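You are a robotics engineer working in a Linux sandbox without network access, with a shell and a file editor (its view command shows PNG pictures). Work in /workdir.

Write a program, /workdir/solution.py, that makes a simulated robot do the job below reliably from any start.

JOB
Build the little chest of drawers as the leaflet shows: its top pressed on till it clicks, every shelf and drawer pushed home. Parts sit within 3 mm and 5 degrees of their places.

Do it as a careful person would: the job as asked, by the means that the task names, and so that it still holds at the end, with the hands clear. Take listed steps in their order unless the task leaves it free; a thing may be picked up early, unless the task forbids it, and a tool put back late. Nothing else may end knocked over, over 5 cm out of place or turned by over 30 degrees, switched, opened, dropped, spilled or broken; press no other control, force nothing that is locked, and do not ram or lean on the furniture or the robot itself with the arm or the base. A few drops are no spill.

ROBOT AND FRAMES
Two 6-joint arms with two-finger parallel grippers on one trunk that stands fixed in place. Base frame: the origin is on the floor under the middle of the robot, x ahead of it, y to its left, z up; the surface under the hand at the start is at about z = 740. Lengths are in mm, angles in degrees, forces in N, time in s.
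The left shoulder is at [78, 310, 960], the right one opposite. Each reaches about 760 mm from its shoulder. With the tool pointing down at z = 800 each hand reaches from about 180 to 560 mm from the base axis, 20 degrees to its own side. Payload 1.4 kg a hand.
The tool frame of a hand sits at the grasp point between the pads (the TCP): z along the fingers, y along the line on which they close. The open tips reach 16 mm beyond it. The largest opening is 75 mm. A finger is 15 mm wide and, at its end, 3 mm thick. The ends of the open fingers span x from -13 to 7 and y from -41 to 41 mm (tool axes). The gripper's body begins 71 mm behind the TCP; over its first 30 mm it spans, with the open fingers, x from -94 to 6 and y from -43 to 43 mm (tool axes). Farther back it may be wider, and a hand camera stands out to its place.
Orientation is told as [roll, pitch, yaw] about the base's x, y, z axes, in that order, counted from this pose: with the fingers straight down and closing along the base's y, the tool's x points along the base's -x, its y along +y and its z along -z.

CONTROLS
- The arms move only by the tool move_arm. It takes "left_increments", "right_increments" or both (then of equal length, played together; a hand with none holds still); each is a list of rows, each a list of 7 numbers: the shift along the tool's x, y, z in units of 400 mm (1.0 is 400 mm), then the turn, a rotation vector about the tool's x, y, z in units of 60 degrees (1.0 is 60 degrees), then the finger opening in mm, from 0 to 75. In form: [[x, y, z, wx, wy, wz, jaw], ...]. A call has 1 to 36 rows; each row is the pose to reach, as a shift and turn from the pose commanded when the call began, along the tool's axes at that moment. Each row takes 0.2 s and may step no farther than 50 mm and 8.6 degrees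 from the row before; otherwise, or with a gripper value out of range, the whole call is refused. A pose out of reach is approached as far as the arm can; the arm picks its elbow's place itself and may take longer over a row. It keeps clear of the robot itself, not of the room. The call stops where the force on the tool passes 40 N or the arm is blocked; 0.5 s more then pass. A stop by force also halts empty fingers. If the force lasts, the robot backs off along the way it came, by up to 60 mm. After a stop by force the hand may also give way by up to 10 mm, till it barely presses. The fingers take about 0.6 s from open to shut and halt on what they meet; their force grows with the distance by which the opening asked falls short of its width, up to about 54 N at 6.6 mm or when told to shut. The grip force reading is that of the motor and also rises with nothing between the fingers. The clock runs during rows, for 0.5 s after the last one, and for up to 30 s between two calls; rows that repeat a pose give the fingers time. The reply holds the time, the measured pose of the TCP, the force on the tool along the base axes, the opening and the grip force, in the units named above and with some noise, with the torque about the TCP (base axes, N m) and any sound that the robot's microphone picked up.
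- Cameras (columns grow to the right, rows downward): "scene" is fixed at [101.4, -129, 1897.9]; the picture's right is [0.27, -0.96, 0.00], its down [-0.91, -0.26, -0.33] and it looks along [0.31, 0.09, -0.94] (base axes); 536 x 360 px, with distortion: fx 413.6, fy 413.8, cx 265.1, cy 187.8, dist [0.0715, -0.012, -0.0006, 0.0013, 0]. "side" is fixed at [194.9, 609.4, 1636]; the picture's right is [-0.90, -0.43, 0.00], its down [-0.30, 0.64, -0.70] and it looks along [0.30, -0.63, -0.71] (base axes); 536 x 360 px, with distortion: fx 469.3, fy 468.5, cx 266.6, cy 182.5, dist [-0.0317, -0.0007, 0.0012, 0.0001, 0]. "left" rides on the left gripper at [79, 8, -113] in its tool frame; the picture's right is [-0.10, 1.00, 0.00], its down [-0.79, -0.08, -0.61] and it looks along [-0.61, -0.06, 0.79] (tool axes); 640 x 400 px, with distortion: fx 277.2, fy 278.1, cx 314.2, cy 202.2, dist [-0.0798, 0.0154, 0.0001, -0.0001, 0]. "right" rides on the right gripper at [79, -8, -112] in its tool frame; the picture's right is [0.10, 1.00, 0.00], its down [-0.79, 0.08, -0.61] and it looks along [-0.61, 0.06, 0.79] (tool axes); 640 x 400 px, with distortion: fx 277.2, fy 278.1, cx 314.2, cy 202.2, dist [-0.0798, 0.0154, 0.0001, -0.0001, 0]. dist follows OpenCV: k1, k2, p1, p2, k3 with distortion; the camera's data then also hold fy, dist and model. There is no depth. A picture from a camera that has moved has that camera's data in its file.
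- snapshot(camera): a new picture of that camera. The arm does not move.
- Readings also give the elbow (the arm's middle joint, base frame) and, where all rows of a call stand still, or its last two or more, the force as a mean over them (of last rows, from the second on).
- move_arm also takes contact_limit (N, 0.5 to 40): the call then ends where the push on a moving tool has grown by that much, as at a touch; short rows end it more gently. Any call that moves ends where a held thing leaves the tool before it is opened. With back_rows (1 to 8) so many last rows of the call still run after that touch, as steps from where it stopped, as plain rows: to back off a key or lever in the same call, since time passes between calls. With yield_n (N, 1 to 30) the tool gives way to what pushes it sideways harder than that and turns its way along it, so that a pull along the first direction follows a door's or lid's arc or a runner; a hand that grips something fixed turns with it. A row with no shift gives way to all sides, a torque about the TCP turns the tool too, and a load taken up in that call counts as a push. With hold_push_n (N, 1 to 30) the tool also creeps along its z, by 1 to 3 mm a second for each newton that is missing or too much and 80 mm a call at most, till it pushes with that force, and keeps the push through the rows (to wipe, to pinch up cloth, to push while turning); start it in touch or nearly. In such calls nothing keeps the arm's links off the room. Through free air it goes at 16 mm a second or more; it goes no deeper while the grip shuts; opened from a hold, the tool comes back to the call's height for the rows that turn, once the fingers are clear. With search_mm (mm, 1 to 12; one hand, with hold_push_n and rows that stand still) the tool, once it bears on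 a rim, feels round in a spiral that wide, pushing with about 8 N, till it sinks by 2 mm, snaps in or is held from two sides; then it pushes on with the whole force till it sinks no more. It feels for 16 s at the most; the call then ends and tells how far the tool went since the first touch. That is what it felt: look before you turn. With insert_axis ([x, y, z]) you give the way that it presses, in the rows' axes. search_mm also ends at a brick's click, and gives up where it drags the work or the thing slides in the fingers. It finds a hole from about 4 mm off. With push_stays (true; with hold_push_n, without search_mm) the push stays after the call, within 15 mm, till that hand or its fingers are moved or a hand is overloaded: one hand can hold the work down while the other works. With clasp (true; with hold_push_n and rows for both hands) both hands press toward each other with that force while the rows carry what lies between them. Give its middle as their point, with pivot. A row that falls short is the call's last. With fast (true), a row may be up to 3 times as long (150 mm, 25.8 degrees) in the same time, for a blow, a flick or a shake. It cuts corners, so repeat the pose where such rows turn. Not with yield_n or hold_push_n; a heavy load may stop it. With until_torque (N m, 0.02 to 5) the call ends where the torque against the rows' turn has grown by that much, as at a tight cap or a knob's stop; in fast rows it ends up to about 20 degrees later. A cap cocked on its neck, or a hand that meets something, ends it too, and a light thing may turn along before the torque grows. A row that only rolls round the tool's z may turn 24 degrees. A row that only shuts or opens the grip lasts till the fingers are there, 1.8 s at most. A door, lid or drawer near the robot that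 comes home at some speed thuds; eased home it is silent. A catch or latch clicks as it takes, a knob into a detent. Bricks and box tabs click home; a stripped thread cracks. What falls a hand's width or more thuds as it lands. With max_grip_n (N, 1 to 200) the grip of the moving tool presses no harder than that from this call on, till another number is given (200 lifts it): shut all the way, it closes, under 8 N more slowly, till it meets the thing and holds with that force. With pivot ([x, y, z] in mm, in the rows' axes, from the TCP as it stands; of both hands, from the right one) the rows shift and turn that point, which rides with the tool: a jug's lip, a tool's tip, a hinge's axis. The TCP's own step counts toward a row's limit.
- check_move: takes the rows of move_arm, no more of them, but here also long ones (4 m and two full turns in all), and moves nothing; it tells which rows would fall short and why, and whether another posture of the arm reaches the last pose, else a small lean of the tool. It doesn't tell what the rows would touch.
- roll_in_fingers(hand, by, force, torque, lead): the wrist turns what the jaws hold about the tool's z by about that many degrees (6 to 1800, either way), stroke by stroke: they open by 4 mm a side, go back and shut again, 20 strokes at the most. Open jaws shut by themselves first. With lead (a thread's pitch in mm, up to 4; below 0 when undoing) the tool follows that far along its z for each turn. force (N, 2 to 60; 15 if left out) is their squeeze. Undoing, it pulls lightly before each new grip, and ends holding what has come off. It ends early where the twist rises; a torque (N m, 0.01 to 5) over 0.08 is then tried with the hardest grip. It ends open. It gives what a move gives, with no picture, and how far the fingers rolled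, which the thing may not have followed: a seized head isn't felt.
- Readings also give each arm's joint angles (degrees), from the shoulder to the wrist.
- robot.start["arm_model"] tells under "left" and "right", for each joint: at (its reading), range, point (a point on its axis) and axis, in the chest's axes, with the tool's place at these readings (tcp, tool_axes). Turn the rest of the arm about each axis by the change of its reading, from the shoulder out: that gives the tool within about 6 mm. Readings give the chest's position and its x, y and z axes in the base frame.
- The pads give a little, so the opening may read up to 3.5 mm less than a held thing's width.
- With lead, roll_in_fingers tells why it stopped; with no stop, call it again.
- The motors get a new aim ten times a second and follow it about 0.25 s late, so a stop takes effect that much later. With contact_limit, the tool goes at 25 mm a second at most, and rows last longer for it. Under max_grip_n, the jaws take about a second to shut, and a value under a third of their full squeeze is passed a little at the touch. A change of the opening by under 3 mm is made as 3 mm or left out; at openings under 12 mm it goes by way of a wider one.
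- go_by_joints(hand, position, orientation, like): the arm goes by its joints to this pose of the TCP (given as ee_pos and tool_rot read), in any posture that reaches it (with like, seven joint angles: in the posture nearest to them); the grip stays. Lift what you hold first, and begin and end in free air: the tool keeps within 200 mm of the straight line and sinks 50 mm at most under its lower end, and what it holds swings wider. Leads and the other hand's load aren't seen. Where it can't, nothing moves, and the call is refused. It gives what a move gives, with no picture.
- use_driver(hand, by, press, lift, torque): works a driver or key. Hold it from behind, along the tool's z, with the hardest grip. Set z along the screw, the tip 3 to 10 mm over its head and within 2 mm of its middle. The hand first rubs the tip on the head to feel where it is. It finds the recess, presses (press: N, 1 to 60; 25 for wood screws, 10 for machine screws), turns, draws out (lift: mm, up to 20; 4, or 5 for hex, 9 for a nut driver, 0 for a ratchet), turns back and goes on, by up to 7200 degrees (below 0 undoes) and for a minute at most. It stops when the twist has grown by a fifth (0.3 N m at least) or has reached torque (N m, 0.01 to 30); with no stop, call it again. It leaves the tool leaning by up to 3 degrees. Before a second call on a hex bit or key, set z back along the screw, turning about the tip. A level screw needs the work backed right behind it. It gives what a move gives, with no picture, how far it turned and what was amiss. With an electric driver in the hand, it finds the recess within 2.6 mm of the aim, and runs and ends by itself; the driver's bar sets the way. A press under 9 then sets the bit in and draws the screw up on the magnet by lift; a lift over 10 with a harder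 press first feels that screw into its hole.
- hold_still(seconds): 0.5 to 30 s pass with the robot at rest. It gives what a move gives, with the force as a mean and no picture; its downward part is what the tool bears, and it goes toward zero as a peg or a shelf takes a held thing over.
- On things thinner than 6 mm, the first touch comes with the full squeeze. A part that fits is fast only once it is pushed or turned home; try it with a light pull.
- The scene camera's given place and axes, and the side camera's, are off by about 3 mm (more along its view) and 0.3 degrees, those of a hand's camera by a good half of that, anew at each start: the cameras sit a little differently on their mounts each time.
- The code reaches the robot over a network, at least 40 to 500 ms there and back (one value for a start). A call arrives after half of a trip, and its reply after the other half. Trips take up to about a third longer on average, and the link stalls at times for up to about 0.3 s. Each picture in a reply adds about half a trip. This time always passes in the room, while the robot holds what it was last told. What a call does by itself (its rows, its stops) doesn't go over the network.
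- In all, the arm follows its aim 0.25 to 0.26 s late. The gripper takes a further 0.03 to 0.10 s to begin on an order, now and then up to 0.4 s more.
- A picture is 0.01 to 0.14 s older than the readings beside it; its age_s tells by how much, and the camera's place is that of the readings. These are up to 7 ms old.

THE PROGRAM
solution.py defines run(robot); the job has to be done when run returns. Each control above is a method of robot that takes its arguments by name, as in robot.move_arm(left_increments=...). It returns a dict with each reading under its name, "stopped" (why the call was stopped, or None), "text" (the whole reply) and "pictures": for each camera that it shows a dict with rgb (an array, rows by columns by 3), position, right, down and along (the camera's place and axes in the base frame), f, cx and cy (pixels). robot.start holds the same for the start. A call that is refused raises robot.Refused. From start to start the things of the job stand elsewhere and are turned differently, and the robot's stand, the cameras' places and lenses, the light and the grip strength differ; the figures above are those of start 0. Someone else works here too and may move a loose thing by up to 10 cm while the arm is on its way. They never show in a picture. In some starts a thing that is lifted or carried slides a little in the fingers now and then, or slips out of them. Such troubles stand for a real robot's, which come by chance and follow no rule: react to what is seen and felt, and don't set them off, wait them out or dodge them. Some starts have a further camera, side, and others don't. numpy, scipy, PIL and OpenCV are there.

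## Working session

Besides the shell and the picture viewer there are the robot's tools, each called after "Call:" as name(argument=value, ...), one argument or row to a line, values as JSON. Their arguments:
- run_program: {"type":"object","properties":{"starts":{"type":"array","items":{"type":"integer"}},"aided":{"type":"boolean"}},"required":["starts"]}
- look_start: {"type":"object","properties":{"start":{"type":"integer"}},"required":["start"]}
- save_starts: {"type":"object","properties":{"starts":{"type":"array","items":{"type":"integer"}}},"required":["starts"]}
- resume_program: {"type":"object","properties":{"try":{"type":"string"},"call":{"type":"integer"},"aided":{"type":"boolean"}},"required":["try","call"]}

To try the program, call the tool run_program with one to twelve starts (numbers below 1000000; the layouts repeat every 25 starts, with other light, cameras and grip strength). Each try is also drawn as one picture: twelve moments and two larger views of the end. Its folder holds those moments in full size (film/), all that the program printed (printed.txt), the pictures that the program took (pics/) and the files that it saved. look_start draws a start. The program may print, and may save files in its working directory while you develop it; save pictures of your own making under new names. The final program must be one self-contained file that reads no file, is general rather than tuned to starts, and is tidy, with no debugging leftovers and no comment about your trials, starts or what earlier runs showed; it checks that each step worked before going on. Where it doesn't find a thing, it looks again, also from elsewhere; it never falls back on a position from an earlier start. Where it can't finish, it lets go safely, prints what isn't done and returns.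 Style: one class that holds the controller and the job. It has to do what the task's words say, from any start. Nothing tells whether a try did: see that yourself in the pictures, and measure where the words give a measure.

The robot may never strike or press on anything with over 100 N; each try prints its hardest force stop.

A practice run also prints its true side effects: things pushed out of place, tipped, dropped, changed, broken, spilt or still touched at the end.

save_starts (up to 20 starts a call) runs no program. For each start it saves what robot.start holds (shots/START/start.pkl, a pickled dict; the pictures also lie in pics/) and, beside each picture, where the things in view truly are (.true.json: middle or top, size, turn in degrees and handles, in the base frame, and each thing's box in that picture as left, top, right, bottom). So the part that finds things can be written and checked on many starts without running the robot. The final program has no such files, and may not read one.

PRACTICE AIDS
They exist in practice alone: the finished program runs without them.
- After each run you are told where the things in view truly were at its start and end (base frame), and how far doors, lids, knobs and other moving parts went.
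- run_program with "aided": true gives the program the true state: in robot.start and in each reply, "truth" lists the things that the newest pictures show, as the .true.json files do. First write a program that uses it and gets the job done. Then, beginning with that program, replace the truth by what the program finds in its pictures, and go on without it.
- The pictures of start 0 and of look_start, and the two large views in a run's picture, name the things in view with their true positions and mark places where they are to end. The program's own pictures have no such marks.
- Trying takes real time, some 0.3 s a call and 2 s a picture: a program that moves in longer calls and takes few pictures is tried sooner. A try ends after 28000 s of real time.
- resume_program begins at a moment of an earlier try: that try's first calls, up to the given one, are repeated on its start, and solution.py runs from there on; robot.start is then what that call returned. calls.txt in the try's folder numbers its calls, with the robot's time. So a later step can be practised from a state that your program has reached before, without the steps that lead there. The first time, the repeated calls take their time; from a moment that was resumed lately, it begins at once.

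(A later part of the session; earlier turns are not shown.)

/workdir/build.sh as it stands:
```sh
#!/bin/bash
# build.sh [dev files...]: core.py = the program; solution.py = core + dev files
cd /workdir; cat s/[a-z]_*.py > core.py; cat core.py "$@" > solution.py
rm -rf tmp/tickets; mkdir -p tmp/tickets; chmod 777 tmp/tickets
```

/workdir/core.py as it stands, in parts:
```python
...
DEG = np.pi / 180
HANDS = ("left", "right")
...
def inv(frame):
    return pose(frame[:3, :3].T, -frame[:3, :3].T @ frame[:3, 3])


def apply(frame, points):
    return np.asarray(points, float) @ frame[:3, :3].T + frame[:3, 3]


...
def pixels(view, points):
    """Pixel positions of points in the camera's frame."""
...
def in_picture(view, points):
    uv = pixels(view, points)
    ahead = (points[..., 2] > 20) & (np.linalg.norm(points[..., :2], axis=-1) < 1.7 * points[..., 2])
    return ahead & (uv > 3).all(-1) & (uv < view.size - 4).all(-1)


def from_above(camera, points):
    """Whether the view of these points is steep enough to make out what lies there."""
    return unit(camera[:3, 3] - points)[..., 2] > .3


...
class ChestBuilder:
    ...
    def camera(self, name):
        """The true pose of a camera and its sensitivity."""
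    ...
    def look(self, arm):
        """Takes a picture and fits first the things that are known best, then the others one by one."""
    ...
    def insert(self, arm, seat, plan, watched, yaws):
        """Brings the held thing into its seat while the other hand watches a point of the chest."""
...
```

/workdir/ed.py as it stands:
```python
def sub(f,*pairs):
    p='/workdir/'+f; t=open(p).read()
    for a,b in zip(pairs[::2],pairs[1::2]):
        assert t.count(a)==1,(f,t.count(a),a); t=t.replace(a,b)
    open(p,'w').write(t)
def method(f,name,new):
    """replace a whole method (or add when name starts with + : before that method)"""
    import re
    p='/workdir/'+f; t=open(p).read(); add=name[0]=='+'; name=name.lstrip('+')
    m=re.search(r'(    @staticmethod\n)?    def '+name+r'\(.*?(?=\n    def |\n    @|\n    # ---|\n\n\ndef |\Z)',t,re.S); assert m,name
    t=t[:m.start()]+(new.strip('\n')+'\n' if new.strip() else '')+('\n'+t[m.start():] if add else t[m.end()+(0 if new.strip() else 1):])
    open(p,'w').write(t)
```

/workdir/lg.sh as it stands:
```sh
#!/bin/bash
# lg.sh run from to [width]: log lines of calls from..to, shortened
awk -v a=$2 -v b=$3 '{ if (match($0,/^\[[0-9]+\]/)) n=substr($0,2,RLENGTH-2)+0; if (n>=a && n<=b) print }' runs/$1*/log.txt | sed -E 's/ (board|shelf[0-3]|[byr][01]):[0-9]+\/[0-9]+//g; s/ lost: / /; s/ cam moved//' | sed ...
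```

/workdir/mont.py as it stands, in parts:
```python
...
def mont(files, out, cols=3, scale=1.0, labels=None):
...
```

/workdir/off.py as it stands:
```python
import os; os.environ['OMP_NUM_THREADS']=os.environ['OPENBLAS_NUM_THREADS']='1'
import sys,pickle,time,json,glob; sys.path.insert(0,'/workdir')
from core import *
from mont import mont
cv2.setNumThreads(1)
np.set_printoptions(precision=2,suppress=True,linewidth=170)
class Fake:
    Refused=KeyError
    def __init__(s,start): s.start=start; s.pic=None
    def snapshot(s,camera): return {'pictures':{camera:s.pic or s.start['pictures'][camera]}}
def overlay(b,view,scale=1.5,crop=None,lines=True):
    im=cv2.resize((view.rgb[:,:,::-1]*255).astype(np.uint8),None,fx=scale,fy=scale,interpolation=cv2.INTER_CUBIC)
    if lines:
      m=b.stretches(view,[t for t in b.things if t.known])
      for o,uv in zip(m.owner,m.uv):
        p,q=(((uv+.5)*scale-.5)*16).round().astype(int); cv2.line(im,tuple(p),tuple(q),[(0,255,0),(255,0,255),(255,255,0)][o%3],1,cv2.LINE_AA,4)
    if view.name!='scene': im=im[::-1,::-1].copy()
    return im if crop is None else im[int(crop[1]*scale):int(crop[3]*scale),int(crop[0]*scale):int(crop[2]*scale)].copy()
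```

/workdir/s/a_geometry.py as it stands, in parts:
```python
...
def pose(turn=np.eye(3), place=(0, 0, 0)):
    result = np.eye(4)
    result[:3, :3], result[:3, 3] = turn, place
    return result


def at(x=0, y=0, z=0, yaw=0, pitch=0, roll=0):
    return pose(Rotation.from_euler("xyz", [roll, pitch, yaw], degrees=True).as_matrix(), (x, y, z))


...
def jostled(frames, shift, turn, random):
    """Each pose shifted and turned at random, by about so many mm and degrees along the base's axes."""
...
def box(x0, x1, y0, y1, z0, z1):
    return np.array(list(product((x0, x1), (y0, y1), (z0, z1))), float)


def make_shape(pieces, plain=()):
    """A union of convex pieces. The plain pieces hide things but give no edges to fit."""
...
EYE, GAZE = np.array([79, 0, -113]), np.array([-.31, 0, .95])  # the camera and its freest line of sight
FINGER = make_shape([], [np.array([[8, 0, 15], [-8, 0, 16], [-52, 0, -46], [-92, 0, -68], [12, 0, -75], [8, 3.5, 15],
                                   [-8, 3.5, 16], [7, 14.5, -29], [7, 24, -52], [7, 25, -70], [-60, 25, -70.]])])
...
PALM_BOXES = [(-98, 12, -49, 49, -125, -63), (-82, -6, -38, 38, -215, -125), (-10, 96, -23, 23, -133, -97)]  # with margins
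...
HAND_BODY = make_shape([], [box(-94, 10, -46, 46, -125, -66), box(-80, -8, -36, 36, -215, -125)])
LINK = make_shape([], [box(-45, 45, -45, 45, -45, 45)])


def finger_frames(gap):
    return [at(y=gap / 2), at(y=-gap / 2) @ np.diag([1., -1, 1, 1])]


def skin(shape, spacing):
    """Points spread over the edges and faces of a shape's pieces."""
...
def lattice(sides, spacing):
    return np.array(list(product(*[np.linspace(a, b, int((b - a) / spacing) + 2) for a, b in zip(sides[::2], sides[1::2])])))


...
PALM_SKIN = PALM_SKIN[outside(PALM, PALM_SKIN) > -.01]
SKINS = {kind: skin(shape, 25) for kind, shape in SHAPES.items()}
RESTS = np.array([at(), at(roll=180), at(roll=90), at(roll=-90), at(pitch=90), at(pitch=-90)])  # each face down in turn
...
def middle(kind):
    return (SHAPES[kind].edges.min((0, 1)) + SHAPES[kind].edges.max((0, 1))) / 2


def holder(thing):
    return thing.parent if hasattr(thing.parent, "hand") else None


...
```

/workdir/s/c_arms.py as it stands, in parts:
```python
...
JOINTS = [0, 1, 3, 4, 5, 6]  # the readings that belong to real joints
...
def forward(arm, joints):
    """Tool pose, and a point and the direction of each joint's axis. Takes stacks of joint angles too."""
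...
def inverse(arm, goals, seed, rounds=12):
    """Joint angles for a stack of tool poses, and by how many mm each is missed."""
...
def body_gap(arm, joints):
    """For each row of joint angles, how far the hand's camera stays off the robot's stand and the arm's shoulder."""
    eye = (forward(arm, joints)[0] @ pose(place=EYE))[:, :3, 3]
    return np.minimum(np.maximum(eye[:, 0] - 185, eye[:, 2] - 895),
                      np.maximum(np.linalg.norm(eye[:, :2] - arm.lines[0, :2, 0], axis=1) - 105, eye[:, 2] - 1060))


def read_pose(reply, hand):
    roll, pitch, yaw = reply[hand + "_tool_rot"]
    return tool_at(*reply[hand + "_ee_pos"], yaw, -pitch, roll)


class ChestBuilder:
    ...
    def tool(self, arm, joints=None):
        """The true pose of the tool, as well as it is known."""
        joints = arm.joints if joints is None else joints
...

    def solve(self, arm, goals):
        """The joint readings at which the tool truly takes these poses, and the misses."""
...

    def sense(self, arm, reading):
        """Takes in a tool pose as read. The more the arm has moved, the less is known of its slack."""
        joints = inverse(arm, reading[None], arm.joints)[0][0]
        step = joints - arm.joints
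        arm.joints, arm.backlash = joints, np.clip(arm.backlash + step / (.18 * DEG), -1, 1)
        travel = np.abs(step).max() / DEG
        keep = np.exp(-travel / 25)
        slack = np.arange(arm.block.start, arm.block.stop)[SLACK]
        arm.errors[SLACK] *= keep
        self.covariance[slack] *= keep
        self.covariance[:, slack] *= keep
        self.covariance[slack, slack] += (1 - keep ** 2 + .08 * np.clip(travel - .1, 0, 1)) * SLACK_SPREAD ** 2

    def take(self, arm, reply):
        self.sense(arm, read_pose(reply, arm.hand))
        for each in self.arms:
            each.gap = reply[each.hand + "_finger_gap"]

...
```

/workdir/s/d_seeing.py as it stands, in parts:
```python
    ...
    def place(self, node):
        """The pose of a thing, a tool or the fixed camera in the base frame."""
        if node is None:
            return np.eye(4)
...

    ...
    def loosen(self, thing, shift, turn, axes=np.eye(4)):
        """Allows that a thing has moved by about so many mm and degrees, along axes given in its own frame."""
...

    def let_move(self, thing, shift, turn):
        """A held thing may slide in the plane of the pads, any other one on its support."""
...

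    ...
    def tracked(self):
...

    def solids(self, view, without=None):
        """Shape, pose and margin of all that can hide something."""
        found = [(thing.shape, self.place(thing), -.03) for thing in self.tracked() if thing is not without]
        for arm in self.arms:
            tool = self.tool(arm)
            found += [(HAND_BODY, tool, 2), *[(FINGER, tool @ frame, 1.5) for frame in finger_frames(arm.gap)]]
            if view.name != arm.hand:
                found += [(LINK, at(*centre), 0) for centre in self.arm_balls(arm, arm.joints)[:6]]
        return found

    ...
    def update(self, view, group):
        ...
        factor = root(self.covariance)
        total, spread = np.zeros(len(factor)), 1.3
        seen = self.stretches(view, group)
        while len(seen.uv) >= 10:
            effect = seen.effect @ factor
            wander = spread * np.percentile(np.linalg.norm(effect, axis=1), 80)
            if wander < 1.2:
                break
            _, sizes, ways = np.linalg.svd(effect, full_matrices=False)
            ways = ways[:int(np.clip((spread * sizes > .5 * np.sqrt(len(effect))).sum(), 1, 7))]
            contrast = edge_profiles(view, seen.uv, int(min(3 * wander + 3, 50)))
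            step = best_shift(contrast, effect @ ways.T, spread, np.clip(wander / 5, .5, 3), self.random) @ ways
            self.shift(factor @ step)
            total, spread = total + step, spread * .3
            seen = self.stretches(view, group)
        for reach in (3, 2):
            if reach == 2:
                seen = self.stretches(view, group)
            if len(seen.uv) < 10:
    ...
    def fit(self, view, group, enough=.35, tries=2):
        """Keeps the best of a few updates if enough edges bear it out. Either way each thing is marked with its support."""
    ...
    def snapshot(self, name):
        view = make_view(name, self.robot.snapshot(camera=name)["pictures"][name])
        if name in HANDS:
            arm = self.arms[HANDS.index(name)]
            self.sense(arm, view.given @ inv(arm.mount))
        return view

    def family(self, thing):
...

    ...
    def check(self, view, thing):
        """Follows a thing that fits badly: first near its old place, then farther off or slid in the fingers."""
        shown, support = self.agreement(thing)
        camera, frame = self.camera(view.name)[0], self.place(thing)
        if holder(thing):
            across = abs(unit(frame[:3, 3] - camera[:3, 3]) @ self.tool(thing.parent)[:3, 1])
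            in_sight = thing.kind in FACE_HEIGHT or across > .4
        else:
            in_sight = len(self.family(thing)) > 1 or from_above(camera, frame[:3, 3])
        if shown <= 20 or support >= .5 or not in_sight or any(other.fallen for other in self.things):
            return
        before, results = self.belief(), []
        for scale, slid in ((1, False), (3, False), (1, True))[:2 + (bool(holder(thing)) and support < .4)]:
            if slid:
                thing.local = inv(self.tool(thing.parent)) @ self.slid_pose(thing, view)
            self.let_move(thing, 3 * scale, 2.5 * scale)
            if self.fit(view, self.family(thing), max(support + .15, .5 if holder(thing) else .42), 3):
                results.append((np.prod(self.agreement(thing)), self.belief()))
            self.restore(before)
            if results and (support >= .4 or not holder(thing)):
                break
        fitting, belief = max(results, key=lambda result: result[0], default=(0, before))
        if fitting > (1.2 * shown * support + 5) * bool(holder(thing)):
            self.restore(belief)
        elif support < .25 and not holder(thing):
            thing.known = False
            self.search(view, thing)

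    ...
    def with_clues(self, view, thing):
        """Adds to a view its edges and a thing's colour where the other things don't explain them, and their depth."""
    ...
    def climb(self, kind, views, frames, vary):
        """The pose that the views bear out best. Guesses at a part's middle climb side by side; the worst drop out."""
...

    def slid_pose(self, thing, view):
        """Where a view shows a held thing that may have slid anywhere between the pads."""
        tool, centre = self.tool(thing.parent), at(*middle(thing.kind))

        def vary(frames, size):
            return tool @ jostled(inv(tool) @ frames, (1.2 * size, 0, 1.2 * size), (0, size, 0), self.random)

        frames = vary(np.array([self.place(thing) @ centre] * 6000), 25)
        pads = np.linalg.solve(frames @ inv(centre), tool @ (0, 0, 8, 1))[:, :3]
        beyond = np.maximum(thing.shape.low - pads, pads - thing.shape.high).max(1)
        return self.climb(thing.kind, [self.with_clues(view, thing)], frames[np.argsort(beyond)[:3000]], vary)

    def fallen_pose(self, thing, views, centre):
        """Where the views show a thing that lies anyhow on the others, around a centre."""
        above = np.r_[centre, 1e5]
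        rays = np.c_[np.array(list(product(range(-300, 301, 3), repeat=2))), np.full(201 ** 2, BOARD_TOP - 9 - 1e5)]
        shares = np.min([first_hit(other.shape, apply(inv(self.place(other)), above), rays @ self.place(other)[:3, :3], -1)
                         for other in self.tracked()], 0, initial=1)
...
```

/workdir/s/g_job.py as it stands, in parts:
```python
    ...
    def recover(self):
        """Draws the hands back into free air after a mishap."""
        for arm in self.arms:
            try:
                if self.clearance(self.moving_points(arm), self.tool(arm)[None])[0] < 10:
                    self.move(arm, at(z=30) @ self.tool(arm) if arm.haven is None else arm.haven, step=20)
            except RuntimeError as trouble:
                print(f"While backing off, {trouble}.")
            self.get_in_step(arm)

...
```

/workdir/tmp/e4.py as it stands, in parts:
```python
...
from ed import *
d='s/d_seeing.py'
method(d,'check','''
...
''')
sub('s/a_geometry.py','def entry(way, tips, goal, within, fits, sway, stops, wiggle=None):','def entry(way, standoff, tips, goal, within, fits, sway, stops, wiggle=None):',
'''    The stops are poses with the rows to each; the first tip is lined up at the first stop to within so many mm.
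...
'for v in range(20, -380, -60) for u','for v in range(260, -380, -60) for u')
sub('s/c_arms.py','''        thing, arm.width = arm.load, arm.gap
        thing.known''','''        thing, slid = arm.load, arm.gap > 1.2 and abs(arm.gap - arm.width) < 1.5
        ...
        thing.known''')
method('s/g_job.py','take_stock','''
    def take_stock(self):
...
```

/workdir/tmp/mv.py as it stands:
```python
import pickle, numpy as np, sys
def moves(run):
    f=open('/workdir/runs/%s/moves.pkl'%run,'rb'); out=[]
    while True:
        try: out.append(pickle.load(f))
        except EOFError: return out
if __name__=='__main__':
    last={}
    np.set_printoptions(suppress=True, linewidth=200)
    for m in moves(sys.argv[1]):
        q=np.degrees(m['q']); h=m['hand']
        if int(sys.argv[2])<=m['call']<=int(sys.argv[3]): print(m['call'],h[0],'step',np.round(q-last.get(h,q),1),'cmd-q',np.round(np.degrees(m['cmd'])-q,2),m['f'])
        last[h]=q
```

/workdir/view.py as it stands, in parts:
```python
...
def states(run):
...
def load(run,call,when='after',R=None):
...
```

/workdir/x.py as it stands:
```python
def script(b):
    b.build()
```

```bash
cd /workdir; grep -nE "r[01]:[0-9]+/" runs/027_start2018/log.txt | sed -E 's/^[0-9]+:(\[[0-9]+\]) look (.).*( r0:[0-9]+\/[0-9]+)?( r1:[0-9]+\/[0-9]+).*/\1\2\4/' | grep -v look | awk '{printf "%s%s ", $1,$2}' | cut -c1-1500; echo; grep -E "search r|HUNT|TROUBLE|grip . r" runs/027_start2018/log.txt | cut -c1-150 | head -30
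```

```text
[9]lr1:24/34 [13]lr1:14/37 [24]rr1:25/53 [26]rr1:15/48 [30]rr1:64/28 [73]lr1:36/20 [127]lr1:13/14 [179]lr1:26/38 [184]lr1:23/12 [226]lr1:47/31 [229]lr1:47/31 [232]lr1:47/30 [235]lr1:47/33 [246]lr1:47/32 [272]lr1:23/37 [276]lr1:23/31 [280]lr1:32/26 [283]lr1:32/20 [288]lr1:27/29 [302]lr1:10/48 [328]lr1:24/28 [332]lr1:24/25 [336]lr1:27/21 [339]lr1:11/23 [344]lr1:29/25 [384]lr1:25/37 [388]lr1:26/37 [391]lr1:26/36 [395]lr1:26/38 [399]lr1:33/26 [402]lr1:40/26 [407]lr1:31/31 [410]lr1:23/24 [420]lr1:11/18 [447]lr1:24/36 [451]lr1:26/28 [455]lr1:24/43 [458]lr1:11/30 [463]lr1:32/33 [488]rr1:19/28 [494]rr1:31/23 [543]rr1:51/37 [545]rr1:53/24 [574]lr1:10/32 [578]lr1:10/22 [582]lr1:11/20 [585]lr1:11/21 [611]lr1:28/30 [613]lr1:19/27 [619]lr1:27/38 [623]lr1:27/32 [627]lr1:41/23 [630]lr1:42/24 [635]lr1:36/31 [638]lr1:37/30 [649]lr1:25/24 [653]rr1:75/26 [655]rr1:69/13 [727]rr1:17/39 [733]rr1:23/43 [736]lr1:32/30 [738]lr1:30/28 [743]lr1:30/27 [747]lr1:34/24 [750]lr1:32/22 [754]lr1:41/29 [757]lr1:38/29 [762]lr1:40/25 [765]lr1:25/23 [775]lr1:15/25 [779]rr1:149/24 [783]rr1:148/44 [785]rr1:162/40 [791]rr1:121/52 [793]rr1:145/40 [798]rr1:109/9 [808]rr1:102/36 [818]rr1:101/36 [828]rr1:100/25 [843]rr1:100/38 

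[5] search r0 True [501.6, -289.9, 749.0] -0.21
[5] search r1 True [239.9, -353.3, 749.0] 84.45
[63] grip l right w 12 1 [-46.0, 0.0, 70.0] [0.8, 0.0, -0.6] at [506.3, 240.4, 771.1] -0.63 up [-0.0, 0.0, 1.0]
[73] search r1 False [234.0, -354.2, 746.8] 76.92
[99] search r1 True [240.1, -356.9, 746.6] 84.51
[140] TROUBLE stand the left side the left side has slid in the fingers
[184] search r1 False [242.8, -356.7, 746.6] 82.61
[214] search r1 True [239.4, -356.6, 746.5] 84.53
[494] search r1 False [228.8, -351.4, 747.1] 80.43
[541] search r1 True [237.5, -356.2, 747.1] 85.12
[545] search r1 False [238.4, -356.2, 746.3] 88.20
[569] TROUBLE slide a blue drawer in the drawer has slid in the fingers
[572] search r1 True [237.9, -357.2, 746.3] 85.53
[655] search r1 False [238.3, -357.2, 746.3] 86.14
[717] search r1 True [237.3, -356.3, 746.3] 85.47
[717] grip r r0 w 52 1 [0.0, 0.0, 31.0] [0.2, 0.0, -1.0] at [501.4, -294.8, 747.9] -0.87 up [-0.0, -0.0, 1.0]
[733] grip l r0 w 52 1 [-47.0, 0.0, 28.0] [0.7, 0.0, -0.7] at [337.6, 116.6, 757.2] -45.19 up [0.0, 0.0, 1.0]
[776] grip r r1 w 52 1 [0.0, 0.0, 31.0] [0.2, 0.0, -1.0] at [234.2, -357.1, 747.2] 85.01 up [0.0, -0.0, 1.0]
[779] search r1 False [234.2, -357.1, 747.2] 85.01
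[779] TROUBLE slide a red drawer in the drawer is not where it was
[781] search r1 True [237.2, -356.3, 747.2] 85.48
[781] grip r r1 w 52 1 [0.0, 0.0, 31.0] [0.2, 0.0, -1.0] at [237.2, -356.3, 747.2] 85.48 up [0.0, -0.0, 1.0]
[787] TROUBLE slide a red drawer in the right arm was stopped
[789] grip r r1 w 52 1 [30.0, 0.0, 31.0] [0.2, 0.0, -1.0] at [233.8, -356.0, 745.6] 87.58 up [0.0, -0.0, 1.0]
[794] TROUBLE slide a red drawer in the right arm was stopped
[796] grip r r1 w 3.50 1 [25.0, -24.2, 35.0] [0.2, 0.0, -1.0] at [234.0, -355.9, 745.3] 87.53 up [0.0, -0.0, 1.0]
[798] search r1 False [234.0, -355.9, 745.4] 87.52
[798] TROUBLE slide a red drawer in the drawer is not where it was
[806] HUNT r1 4 [235.1, -355.9, 765.2] 86.67 up [0.3, -2.6, 9.7] 5s
[816] HUNT r1 4 [236.2, -355.6, 765.2] 87.68 up [0.3, -2.5, 9.7] 6s
```

```bash
cd /workdir; python view.py 027_start2018 3 1.3 120,60,520,360 783a 808a 808n
```

```text
(no output)
```

View /workdir/tmp/a.png

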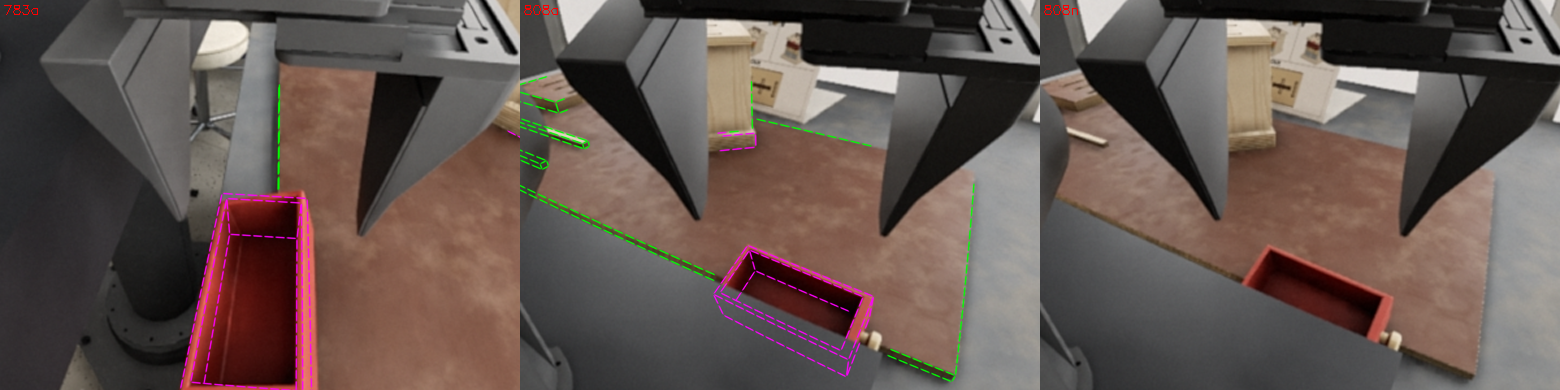

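```bash
cd /workdir; cat > tmp/w3.py <<'E'
import sys; sys.path.insert(0,'/workdir')
from view import *
R=states('027_start2018'); ims=[]
for c in (808,783,802):
    try: b,v,s=load('027_start2018',c,R=R)
    except Exception as e: print(c,e); continue
    cam=b.camera(v.name)[0]; im=(v.rgb[:,:,::-1]*255).astype(np.uint8).copy()
    for (x,z),col in (((140,860),(0,255,0)),((150,860),(255,0,0)),((140,880),(0,255,255)),((140,800),(255,0,255))):
        P=apply(inv(cam),np.c_[np.full(200,x),np.linspace(-700,700,200),np.full(200,z)]); ok=in_picture(v,P)
        for u in pixels(v,P[ok]): cv2.circle(im,tuple(int(k) for k in u),1,col,-1)
    print(cam[:3,3]); ims.append(im[::-1,::-1].copy())
mont(ims,'tmp/a.png',3)
E
python tmp/w3.py
```

```text
[  58.25 -426.92 1009.87]
[ 233.55 -454.27  939.46]
[ 198.62 -257.87  979.43]
```

View /workdir/tmp/a.png

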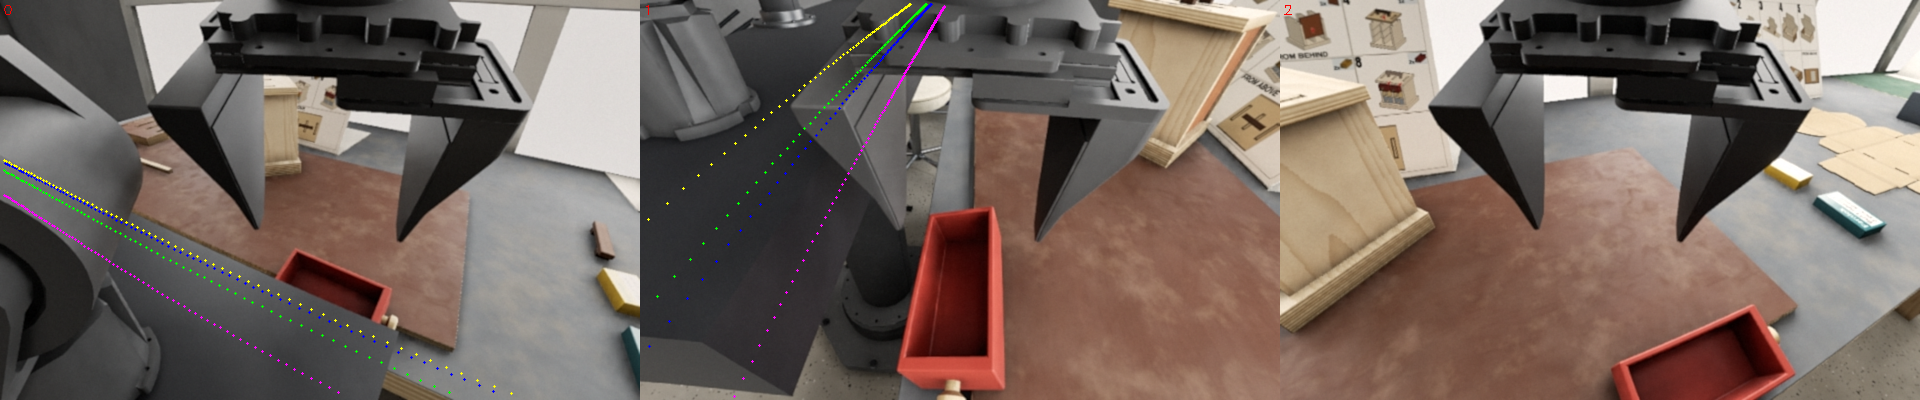

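```bash
cd /workdir
cat > tmp/e1.py <<'E'
from ed import *
sub('s/d_seeing.py',
'''            _, sizes, ways = np.linalg.svd(effect, full_matrices=False)
            ways = ways[:int(np.clip((spread * sizes > .5 * np.sqrt(len(effect))).sum(), 1, 7))]
''','''            squares, ways = np.linalg.eigh(effect.T @ effect / len(effect))
            ways = ways.T[-int(np.clip((spread ** 2 * squares > .25).sum(), 1, 7)):]
''',
'''        found = [(thing.shape, self.place(thing), -.03) for thing in self.tracked() if thing is not without]
''','''        found = [(thing.shape, self.place(thing), -.03) for thing in self.tracked() if thing is not without]
        found.append((STAND, np.eye(4), 3))
''',
'''        """Follows a thing that fits badly: first near its old place, then farther off or slid in the fingers."""''',
'''        """Follows a thing that fits badly: first near its old place, then farther off, then tilted or slid in the fingers."""''',
'''        for scale, slid in ((1, False), (3, False), (1, True))[:2 + (bool(holder(thing)) and support < .4)]:
            if slid:
                thing.local = inv(self.tool(thing.parent)) @ self.slid_pose(thing, view)
            self.let_move(thing, 3 * scale, 2.5 * scale)
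            if self.fit(view, self.family(thing), max(support + .15, .5 if holder(thing) else .42), 3):
''','''        doubtful = support < .4 if holder(thing) else thing is not self.plinth
        for scale, anyhow in ((1, False), (3, False), (1, True))[:2 + doubtful]:
            if anyhow and holder(thing):
                thing.local = inv(self.tool(thing.parent)) @ self.slid_pose(thing, view)
            elif anyhow:
                self.loosen(thing, 2, 8)
            self.let_move(thing, 3 * scale, 2.5 * scale)
            if self.fit(view, self.family(thing), max(support + .15, .5 if holder(thing) or anyhow else .42), 3):
''')
method('s/d_seeing.py','slid_pose','''
    def slid_pose(self, thing, view):
        """Where a view shows a held thing that may have slid and swung between the pads."""
        pads, centre = self.tool(thing.parent) @ at(z=8), at(*middle(thing.kind))
        start = self.place(thing) @ centre

        def vary(frames, size):
            moved = pads @ jostled(inv(pads) @ frames, (1.2 * size, 0, 1.2 * size), (0, size, 0), self.random)
            slides = np.linalg.norm(np.linalg.solve(moved, pads[:, 3]) - inv(start) @ pads[:, 3], axis=1)
            return np.where(slides[:, None, None] < 65, moved, frames)

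        swung = pads @ jostled(np.array([np.eye(4)] * 6000), (20, 0, 20), (0, 45, 0), self.random)
        frames = vary(swung @ inv(pads) @ start, 5)
        gripped = np.linalg.solve(frames @ inv(centre), pads[:, 3])[:, :3]
        beyond = np.maximum(thing.shape.low - gripped, gripped - thing.shape.high).max(1)
        return self.climb(thing.kind, [self.with_clues(view, thing)], frames[np.argsort(beyond)[:3000]], vary)
''')
sub('s/a_geometry.py',
'''LINK = make_shape([], [box(-45, 45, -45, 45, -45, 45)])
''','''LINK = make_shape([], [box(-45, 45, -45, 45, -45, 45)])
STAND = make_shape([], [box(-100, 160, -490, 490, 760, 848)])  # the beam that carries the arms
''',
'''SKINS = {''','''HAND_RIM = np.vstack([*[apply(frame, skin(FINGER, 30)) for frame in finger_frames(75)],
                      *[lattice(sides, 60) for sides in PALM_BOXES[:2]]])
SKINS = {''')
sub('s/c_arms.py',
'''    """For each row of joint angles, how far the hand's camera stays off the robot's stand and the arm's shoulder."""
    eye = (forward(arm, joints)[0] @ pose(place=EYE))[:, :3, 3]
    return np.minimum(np.maximum(eye[:, 0] - 185, eye[:, 2] - 895),
                      np.maximum(np.linalg.norm(eye[:, :2] - arm.lines[0, :2, 0], axis=1) - 105, eye[:, 2] - 1060))
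''','''    """For each row of joint angles, how far the hand, its camera and the wrist stay off the robot's stand and shoulder."""
    tools, points, _ = forward(arm, joints)
    eye, rim = tools[:, :3, :3] @ EYE + tools[:, :3, 3], HAND_RIM @ tools[:, :3, :3].transpose(0, 2, 1) + tools[:, None, :3, 3]
    gaps = [(places - STAND.high)[..., ::2].max(-1).min(1) - radius
            for places, radius in ((eye[:, None], 25), (rim, 8), (points[:, 3:5], 50))]
    return np.min([*gaps, np.maximum(np.linalg.norm(eye[:, :2] - arm.lines[0, :2, 0], axis=1) - 105, eye[:, 2] - 1060)], 0)
''')
E
python tmp/e1.py 2>&1 || PYTHONPATH=$PYTHONPATH:. python tmp/e1.py; ./build.sh dev.py x.py; ./lg.sh 027_start2012 700 716 170 | grep -v "look\|route"; ./lg.sh 027_start2014 236 250 170 | grep -v route;  ./lg.sh 027_start2009 284 299 170 | grep -v route
```

```text
[701]   support y1 0.72
[701] PUSHED y1 12 [0.9, 0.2, -0.0] chest moved 0.3 0.1
[701] CHECKPOINT s16 real 1153 wait 1014 cpu 100
[701] STEP slide a red drawer in
[701] grip r r0 w 52 1 [0.0, 0.0, 31.0] [-0.2, 0.0, -1.0] at [311.1, -387.0, 747.8] 120.43 up [-0.0, 0.0, 1.0]
[705] settle r 1 err [0.3, -0.1, 0.2] [-0.0, 0.1, -0.2]
[707] settle r 1 err [-0.2, 0.3, -0.2] [-0.2, -0.1, 0.2]
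[708] jaw r 0 51.50 57.20
[709] SETDOWN r r0 [-80.0, 205.0, 9.0] -45.21 [0.0, -0.0, 1.0]
[711] TROUBLE slide a red drawer in something holds the right arm up
[711] SETDOWN r r0 [-80.0, 205.0, 9.0] -45.21 [0.0, -0.0, 1.0]
[712] TEXT ['right hand out of reach, approached as far as the arm can: row 5 (row 5: joint 6 at its end (1 is at the shoulder); short by 6.0 mm and 10.0 degrees)']
[712] TROUBLE slide a red drawer in the right arm was stopped
[713] SETDOWN r r0 [-80.0, 205.0, 9.0] -45.21 [0.0, -0.0, 1.0]
[236] look l  0.1 0.04 plint:9/46 top:118/75 right:52/43 divid:59/72 left:51/45 back:6/15 0.1s
[236]   support top 0.68
[236]   offset top [-0.3, -2.9, -0.3]
[237] settle r 1 err [1.4, -0.1, 0.0] [0.2, -0.1, 0.1]
[238] look r  0.2 0.18 plint:1/90 top:172/64 right:2/93 divid:49/43 0.3s
[239] look l  0.2 0.04 plint:9/50 top:118/76 right:54/47 divid:66/71 left:50/45 back:5/1 0.1s
[239]   support top 0.68
[239]   offset top [1.5, 0.5, -0.3]
[240] settle r 1 err [0.4, 0.7, -0.8] [0.0, 0.0, -0.1]
[241] look r  0.4 0.20 top:172/60 right:16/63 0.4s
[242] look l  0.2 0.03 plint:9/60 top:119/77 right:51/36 divid:58/50 left:50/34 back:6/17 0.5s
[242]   support top 0.67
[242]   offset top [1.4, -2.8, -1.8]
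[244] settle r 2 err [-0.4, 0.2, -3.0] [-0.1, 0.3, -0.1]
[245] search plint False [530.4, -131.3, 750.1] -36.57
[245] look r  0.5 0.15 plint:1/16 top:172/60 right:7/9 divid:18/29 lost:plint 5.7s
[246] look l  0.5 0.07 top:119/74 lost:plint 0.1s
[246]   support top 0.66
[246] TROUBLE press the top on the chest is not where it was
[249] search plint False [530.5, -131.3, 750.1] -36.52
[250] search plint False [530.5, -131.3, 750.1] -36.51
[284] look r  0.1 0.03 plint:36/83 top:72/56 right:62/62 divid:8/80 left:5/77 lost:shelf1 0.1s
[284]   touch 2.0 [4.2, 0.2, 6.4] seen 2.8
[286] look l  1.7 0.07 plint:47/53 top:7/59 right:32/68 divid:17/50 left:86/63 back:10/34 lost:shelf1 0.1s
[287] look r  0.1 0.02 plint:46/82 top:71/54 right:62/55 divid:21/63 left:15/83 lost:shelf1 0.1s
[287]   support shelf0 0.67
[287] PUSHED shelf0 15 [1.3, 0.0, 0.1] chest moved 1.1 0.2
[287] CHECKPOINT s9 real 511 wait 433 cpu 50
[287] STEP slide a wood shelf in
[290] search shelf1 False [326.6, 139.6, 757.8] -0.42
[291] search shelf1 False [326.6, 139.6, 757.8] -0.43
[292] search shelf1 False [326.6, 139.6, 757.8] -0.43
[294] look l  0.8 0.14 plint:39/56 top:52/69 right:6/70 divid:61/63 left:101/53 lost:shelf1 0.1s
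[296] look l  0.6 0.13 plint:12/66 right:15/72 divid:11/74 lost:shelf1 0.1s
[298] look l  0.7 0.10 plint:17/72 right:1/97 left:26/58 lost:shelf1 0.1s
[298] HUNT shelf1 4 [326.8, 139.2, 760.5] 179.65 up [0.0, -0.0, 10.0] 6s
```

```bash
cd /workdir; grep -E "^\[71[0-9]\]" runs/027_start2012/log.txt | grep -v look | cut -c1-170; grep -E "shelf1" runs/027_start2009/log.txt | grep -E "search|HUNT" | head -8 | cut -c1-120;  ./lg.sh 027_start2014 249 262 170 | grep -v route | head -20; python view.py 027_start2014 3 0.8 239a 241a 242a 245b 245n 246a
```

```text
[711] TROUBLE slide a red drawer in something holds the right arm up
[711] SETDOWN r r0 [-80.0, 205.0, 9.0] -45.21 [0.0, -0.0, 1.0]
[711] route r 3 [382.0, -1.9, 814.0] 0.3s
[712] TEXT ['right hand out of reach, approached as far as the arm can: row 5 (row 5: joint 6 at its end (1 is at the shoulder); short by 6.0 mm and 10.0 degrees)']
[712] TROUBLE slide a red drawer in the right arm was stopped
[713] SETDOWN r r0 [-80.0, 205.0, 9.0] -45.21 [0.0, -0.0, 1.0]
[713] route r 3 [382.0, -1.9, 814.0] 0.3s
[717] settle r 1 err [-0.5, -0.9, -0.7] [-0.1, 0.1, 0.2]
[11] search shelf1 True [326.2, 53.1, 758.0] -0.39
[274] search shelf1 False [326.9, 139.6, 757.8] -0.46
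[290] search shelf1 False [326.6, 139.6, 757.8] -0.42
[291] search shelf1 False [326.6, 139.6, 757.8] -0.43
[292] search shelf1 False [326.6, 139.6, 757.8] -0.43
[298] HUNT shelf1 4 [326.8, 139.2, 760.5] 179.65 up [0.0, -0.0, 10.0] 6s
[249] search plint False [530.5, -131.3, 750.1] -36.52
[250] search plint False [530.5, -131.3, 750.1] -36.51
[252] look l  0.5 0.08 top:14/73 lost:plint 0.1s
[252] search plint True [532.0, -132.5, 749.2] -39.71
[255] look r  0.3 0.04 top:172/59 0.1s
[257] look l  0.8 0.04 plint:10/37 top:112/69 right:70/47 divid:73/55 left:70/47 back:5/3 0.5s
[258] settle r 1 err [0.4, 0.7, 1.0] [-0.0, -0.0, 0.1]
[259] look r  1.2 0.11 plint:1/99 top:172/63 right:2/99 divid:32/52 0.2s
[260] look l  0.3 0.05 plint:10/37 top:118/75 right:51/45 divid:58/53 left:49/45 back:5/1 0.4s
[260]   support top 0.68
[260]   offset top [0.5, 0.7, 0.4]
[262] look r  0.1 0.12 top:147/71 right:40/87 divid:18/87 0.1s
```

View /workdir/tmp/a.png

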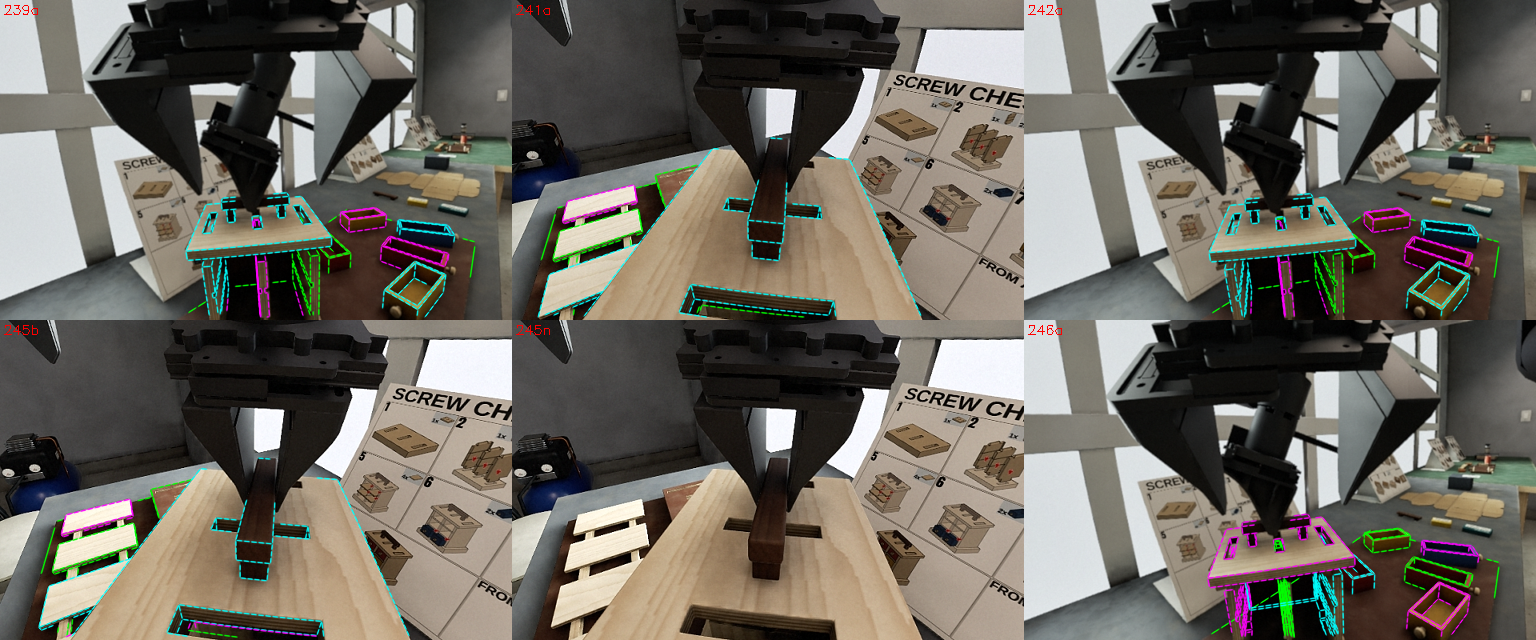

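```bash
cd /workdir; cat > tmp/w4.py <<'E'
import sys; sys.path.insert(0,'/workdir'); sys.path.insert(0,'/workdir/tmp')
from view import *
from mv import moves
b,v,s=load('027_start2012',706)
print(b.right.limits/DEG)
for m in moves('027_start2012'):
    if 708<=m['call']<=715: print(m['call'],(m['cmd']/DEG).round(),(m['q']/DEG).round(),m['f'],[l for l in m['text'].split('\n') if 'joint' in l and 'right' in l][:1])
E
python tmp/w4.py; sed -n '709,715p' runs/027_start2012/calls.txt | cut -c1-200; grep -E "^\[709\]" runs/027_start2012/log.txt | cut -c1-150
```

```text
[[-148.  -88.    2.  -88.    2. -118.]
 [ 173.  118.  175.   88.  178.  118.]]
708 [-19.  18. 133.  21.  96.  37.] [-19.  18. 134.  21.  97.  37.] [-1.5, 0.7, -0.1] ['right_joint angles: [-18.9, 18.1, 0.0, 133.5, 21.0, 96.5, 37.0]']
709 [-19.  11. 130.  30.  97.  37.] [-19.  12. 130.  30.  97.  37.] [-0.4, -0.4, -3.3] ['right_joint angles: [-18.7, 11.6, 0.0, 130.4, 30.0, 96.5, 37.2]']
711 [ 45.  46.  77.  57.  78. -93.] [ 44.  22. 117.  41.  84. 118.] [0.4, 0.6, 1.0] ['right_joint angles: [44.6, 45.6, 0.0, 76.7, 57.7, 77.8, -92.6]']
712 [ 44.  46.  76.  58.  79. -93.] [ 41.  26. 113.  45.  77. 118.] [5.0, 3.9, -2.0] ['right_joint angles: [46.5, 40.0, 0.0, 89.0, 53.5, 78.8, -117.2]']
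715 [ 45.  47.  76.  57.  79. -93.] [ 45.  46.  76.  58.  78. -93.] [-4.1, -4.7, -1.0] ['right_joint angles: [44.7, 45.8, 0.0, 76.2, 57.9, 78.1, -92.8]']
709 1434.5 s move_arm
710 1447.8 s move_arm
711 1449.4 s move_arm
712 1451.7 s move_arm
713 1454.0 s go_by_joints
714 1462.5 s move_arm
715 1465.7 s move_arm
[709] SETDOWN r r0 [-80.0, 205.0, 9.0] -45.21 [0.0, -0.0, 1.0]
[709] route r 4 [382.0, -1.9, 814.0] 5.2s
```

```bash
cd /workdir; cat > tmp/e2.py <<'E'
from ed import *
sub('s/c_arms.py',
'''    def sense(self, arm, reading):
        """Takes in a tool pose as read. The more the arm has moved, the less is known of its slack."""
        joints = inverse(arm, reading[None], arm.joints)[0][0]
''','''    def sense(self, arm, reading, rough_joints):
        """Takes in a tool pose as read. The more the arm has moved, the less is known of its slack."""
        joints = inverse(arm, reading[None], rough_joints)[0][0]
''',
'''        self.sense(arm, read_pose(reply, arm.hand))
''','''        self.sense(arm, read_pose(reply, arm.hand), np.array(reply[arm.hand + "_joint angles"])[JOINTS] * DEG)
''')
sub('s/d_seeing.py','self.sense(arm, view.given @ inv(arm.mount))','self.sense(arm, view.given @ inv(arm.mount), arm.joints)',
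'''            in_sight = len(self.family(thing)) > 1 or from_above(camera, frame[:3, 3])
''','''            in_sight = shown > 60 if len(self.family(thing)) > 1 else from_above(camera, frame[:3, 3])
''')
sub('s/g_job.py','''            except RuntimeError as trouble:
                print(f"While trying''','''            except (RuntimeError, ValueError) as trouble:
                print(f"While trying''')
E
PYTHONPATH=$PYTHONPATH:. python tmp/e2.py; ./build.sh dev.py x.py; python -c "
import numpy as np; print(np.linalg.LinAlgError.__mro__)"; cat tmp/t_plan3.py | head -50; cat tmp/t_slid.py
```

```text
(<class 'numpy.linalg.LinAlgError'>, <class 'ValueError'>, <class 'Exception'>, <class 'BaseException'>, <class 'object'>)
import sys; sys.path.insert(0,'/workdir'); sys.path.insert(0,'/workdir/tmp')
from t_plan2 import *
def prep(n):
    b=world(n); b.mishaps=0
    for t in b.things: t.fallen=False; t.guided=False
    for a in b.arms: a.focus=np.zeros(3); a.in_step=True; a.width=0
    def follow(arm,path,tremor=None,push=None):
        arm.joints=np.array(path[-1]); arm.command=arm.joints.copy(); arm.gap=arm.jaw if not arm.load else arm.gap
    b.follow=follow
    b.look=lambda arm: None
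    def set_jaw(arm,jaw,rows=4):
        arm.jaw=float(jaw); arm.gap=b._w if jaw==0 else jaw
    b.set_jaw=set_jaw
    g0=b.grasp
    def grasp(arm,thing,grip):
        b._w=grip.width-1
        k=[i for i,g in enumerate(FITTING_GRIPS.get(thing.kind,(0,PLINTH_GRIPS))[1]) if g is grip]
        k='F%d'%k[0] if k else [i for i,g in enumerate(all_grips(thing.kind)) if g is grip][0]
        b.log.append('%s%s%s%s'%(arm.hand[0],thing.kind[0],k,'H' if holder(thing) else ''))
        g0(arm,thing,grip)
    b.grasp=grasp
    r0=b.route
    def route(arm,goal,points):
        t=time.process_time(); r=r0(arm,goal,points); b.rt.append((time.process_time()-t,len(r))); return r
    b.route=route
    b.log=[]; b.rt=[]
    b.heard=''
    def press(arm,f): b.heard='snap'
    b.press=press
    b.look_both=lambda arm,thing: 1.
    def verify(arm,thing,seat,tol): b.put(thing,b.plinth,seat,.4,.3)
    b.verify=verify
    t0=b.try_entry
    def try_entry(arm,seat,plan,sc):
        t0(arm,seat,plan,sc); b.settle(arm,b.chest()@seat@plan.goal@inv(arm.load.local),1,1); return True
    b.try_entry=try_entry
    for t in b.things: t.support=1
    return b
if __name__=='__main__':
  for n in map(int,sys.argv[1:]):
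    b=prep(n); t0=time.time()
    b.put(b.top,None,b.board.local@at(80,177,0,-90),1,1)
    for a in b.arms: b.park(a)
    for name,step,*args in list(b.steps())[1:]:
        try: step(*args)
        except RuntimeError as e:
            b.log.append('!!%s: %s'%(name,e))
            break
        b.log.append('|')
    C=b.plinth.local
import sys; sys.path.insert(0,'/workdir')
from view import *
run=sys.argv[1]; R=states(run)
for c in map(int,sys.argv[2:]):
    b,v,s=load(run,c,'before',R); arm=b.arms[HANDS.index(v.name)]; b.snapshot=lambda n:v
    t=[t for t in b.things if holder(t)][0]; T0=b.place(t); t0=time.time()
    b.look(arm); T=b.place(t); ce=apply(T,(t.shape.low+t.shape.high)/2)
    x=min([x for x in s['truth'] if t.kind.split()[-1] in x['name']],key=lambda x:np.linalg.norm(ce-x['centre']))
    print(c,t.kind,'moved %.1f %.1f'%apart(T0,T),ce.round(),'t%d'%np.degrees(np.arccos(abs(T[2,2]))),t.shown,'%.2f'%t.support,'true',x['centre'],x['tilt'],'%.1fs'%(time.time()-t0))
```

```bash
cd /workdir; python tmp/t_slid.py 027_start2008 764 766;  grep -h -E "SLID" runs/02[467]*/log.txt | wc -l; for r in 027_start2018 027_start2009 027_start2013 027_start2019 026_start2003 026_start2004 026_start2005 026_start2006 026_start2007 026_start2010; do c=$(grep -B3 "has slid" runs/$r/log.txt | grep SLID | grep -oE "^\[[0-9]+" | tr -d '[' | tr '\n' ' '); [ -n "$c" ] && { echo $r; python tmp/t_slid.py $r $c; }; done; cat > tmp/w5.py <<'E'
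import sys; sys.path.insert(0,'/workdir')
from view import *
run='027_start2018'; R=states(run)
for c in (30,543,545,653,655,779,783,785):
    b,v,s=load(run,c,'before',R); arm=b.arms[HANDS.index(v.name)]; b.snapshot=lambda n:v
    t=b.drawers[5]; b.look(arm); T=b.place(t); print(c,t.known,t.shown,'%.2f'%t.support,apply(T,(0,0,19)).round(),T[2,:3])
E
python tmp/w5.py
```

```text
764 drawer moved 87.7 89.8 [389.  21. 834.] t85 56 0.87 true [385.0, 17.0, 834.0] 85 2.0s
766 drawer moved 84.5 84.8 [388.  22. 836.] t84 75 0.78 true [386.0, 17.0, 835.0] 84 1.2s
30
027_start2018
140 left side moved 30.8 2.2 [546. -11. 906.] t6 107 0.58 true [543.0, -9.0, 906.0] 7 2.4s
30 True 62 0.60 [ 240. -357.  766.] [ 0.04 -0.24  0.97]
543 True 62 0.54 [ 236. -356.  765.] [ 0.02 -0.28  0.96]
545 True 61 0.60 [ 234. -355.  763.] [ 0.01 -0.28  0.96]
653 True 82 0.71 [ 235. -356.  766.] [ 0.03 -0.29  0.96]
655 True 75 0.76 [ 233. -354.  765.] [ 0.05 -0.28  0.96]
779 True 151 0.61 [ 236. -356.  765.] [ 0.01 -0.28  0.96]
783 True 149 0.44 [ 233. -356.  765.] [ 0.   -0.02  1.  ]
785 True 162 0.40 [ 233. -356.  765.] [ 0.   -0.02  1.  ]
```

```bash
cd /workdir; (python tmp/t_plan3.py 7 9 10 18 19 21 > tmp/p1.txt 2>&1 &) ; python tmp/t_plan3.py 0 1 2 15 16 17 > tmp/p2.txt 2>&1; sleep 20; cut -c1-330 tmp/p1.txt tmp/p2.txt
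```

```text
7 b [415 -50] site [ 85 -10] -50 ltF0|rpF0|lrF0|ldF0|llF0|lb0rbF0H|rtF2|ls0lsF0|ls0lsF0|ls0lsF0|ls0lsF0|rd50ldF0|rd16ldF0|ld52ldF0|rd0ldF0|rd0ldF0|rd0ldF0|| routes 109 max 3.8s 56s
9 b [ 415 -100] site [75  9] -45 ltF0|rpF0|lrF0|ldF0|llF0|lb0rbF0H|rtF2|ls0lsF0|ls0lsF0|ls0lsF0|ls0lsF0|rd7ld48ldF0|rd0ldF0|ld49ldF0|rd0ldF0|rd0ldF0|rd48ldF0|| routes 111 max 5.2s 57s
10 b [415 -50] site [ 85 -10] -50 ltF0|rpF0|lrF0|ldF0|llF0|lb0rbF0H|rtF2|ls0lsF0|ls0lsF0|ls0lsF0|ls0lsF0|rd1ld48ldF0|rd16ldF0|ld49ldF0|rd18ldF0|rd0ldF0|rd0ldF0|| routes 111 max 3.6s 51s
18 b [415 -50] site [ 85 -10] -50 ltF0|rpF0|lrF0|ldF0|llF0|lb0rbF0H|rtF2|ls0lsF0|ls0lsF0|ls0lsF0|ls0lsF0|rd22ldF0|rd16ldF0|ldF0|rd22ldF0|rd0ldF0|rd24ldF0|| routes 107 max 5.3s 57s
19 b [ 415 -100] site [75  9] -45 ltF0|rpF0|lrF0|ldF0|llF0|lb0rbF0H|rtF2|ls0lsF0|ls0lsF0|ls0lsF0|ls0lsF0|ldF0|rd24ldF0|rd0ldF0|rd0ldF0|rd6ldF0|rd0ldF0|| routes 107 max 8.6s 63s
21 b [ 415 -100] site [75  9] -45 ltF0|rpF0|lrF0|ldF0|llF0|lb0rbF0H|rtF2|ls0lsF0|ls0lsF0|ls0lsF0|ls0lsF0|rd2ldF0|rd0ldF0|ldF0|rd0ldF0|rd0ldF0|rd6ldF0|| routes 107 max 5.2s 54s
0 b [ 465 -150] site [63 49] -45 ltF2|rpF0|lrF0|ldF0|llF0|lb0rbF0H|rtF2|lsF2|lsF2|lsF2|lsF2|rd0ldF0|rd0ldF0|rd0ldF0|rd4ldF0|rd0ldF0|rd0ldF0|| routes 102 max 5.4s 63s
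1 b [ 465 -100] site [63 39] -45 ltF2|rpF0|lrF0|ldF0|llF0|lb0rbF0H|rtF6|lsF2|lsF2|lsF2|lsF2|rd0ldF0|rd0ldF0|ldF0|rd15ldF0|rd2ldF0|rd0ldF0|| routes 99 max 4.6s 56s
2 b [ 465 -200] site [63 49] -45 ltF4|rpF0|lrF0|ldF0|llF0|lb0rbF0H|rtF2|lsF2|lsF2|lsF2|lsF2|rd0ldF0|rd0ldF0|rd0ldF0|rd50ldF0|rd2ldF0|ld5ldF2|| routes 101 max 4.9s 60s
15 b [ 465 -200] site [63 49] -45 ltF4|rpF0|lrF0|ldF0|llF0|lb0rbF0H|rtF2|lsF2|lsF2|lsF2|lsF2|rd0ldF0|rd0ldF0|rd2ldF0|rd13ldF2|rd2ldF0|rd1ldF0|| routes 102 max 6.1s 62s
16 b [ 465 -150] site [63 49] -45 ltF2|rpF0|lrF0|ldF0|llF0|lb0rbF0H|rtF2|lsF2|lsF2|lsF2|lsF2|rd0ldF0|rd0ldF0|ld2ldF0|rd52ldF0|rd0ldF0|rd1ld1ldF0|| routes 103 max 5.5s 62s
17 b [ 465 -200] site [63 49] -45 ltF4|rpF0|lrF0|ldF0|llF0|lb0rbF0H|rtF2|lsF2|lsF2|lsF2|lsF2|rd4ldF0|rd0ldF0|ld5ldF2|rd1ldF0|rd1ldF0|rd0ldF0|| routes 101 max 7.6s 65s
```

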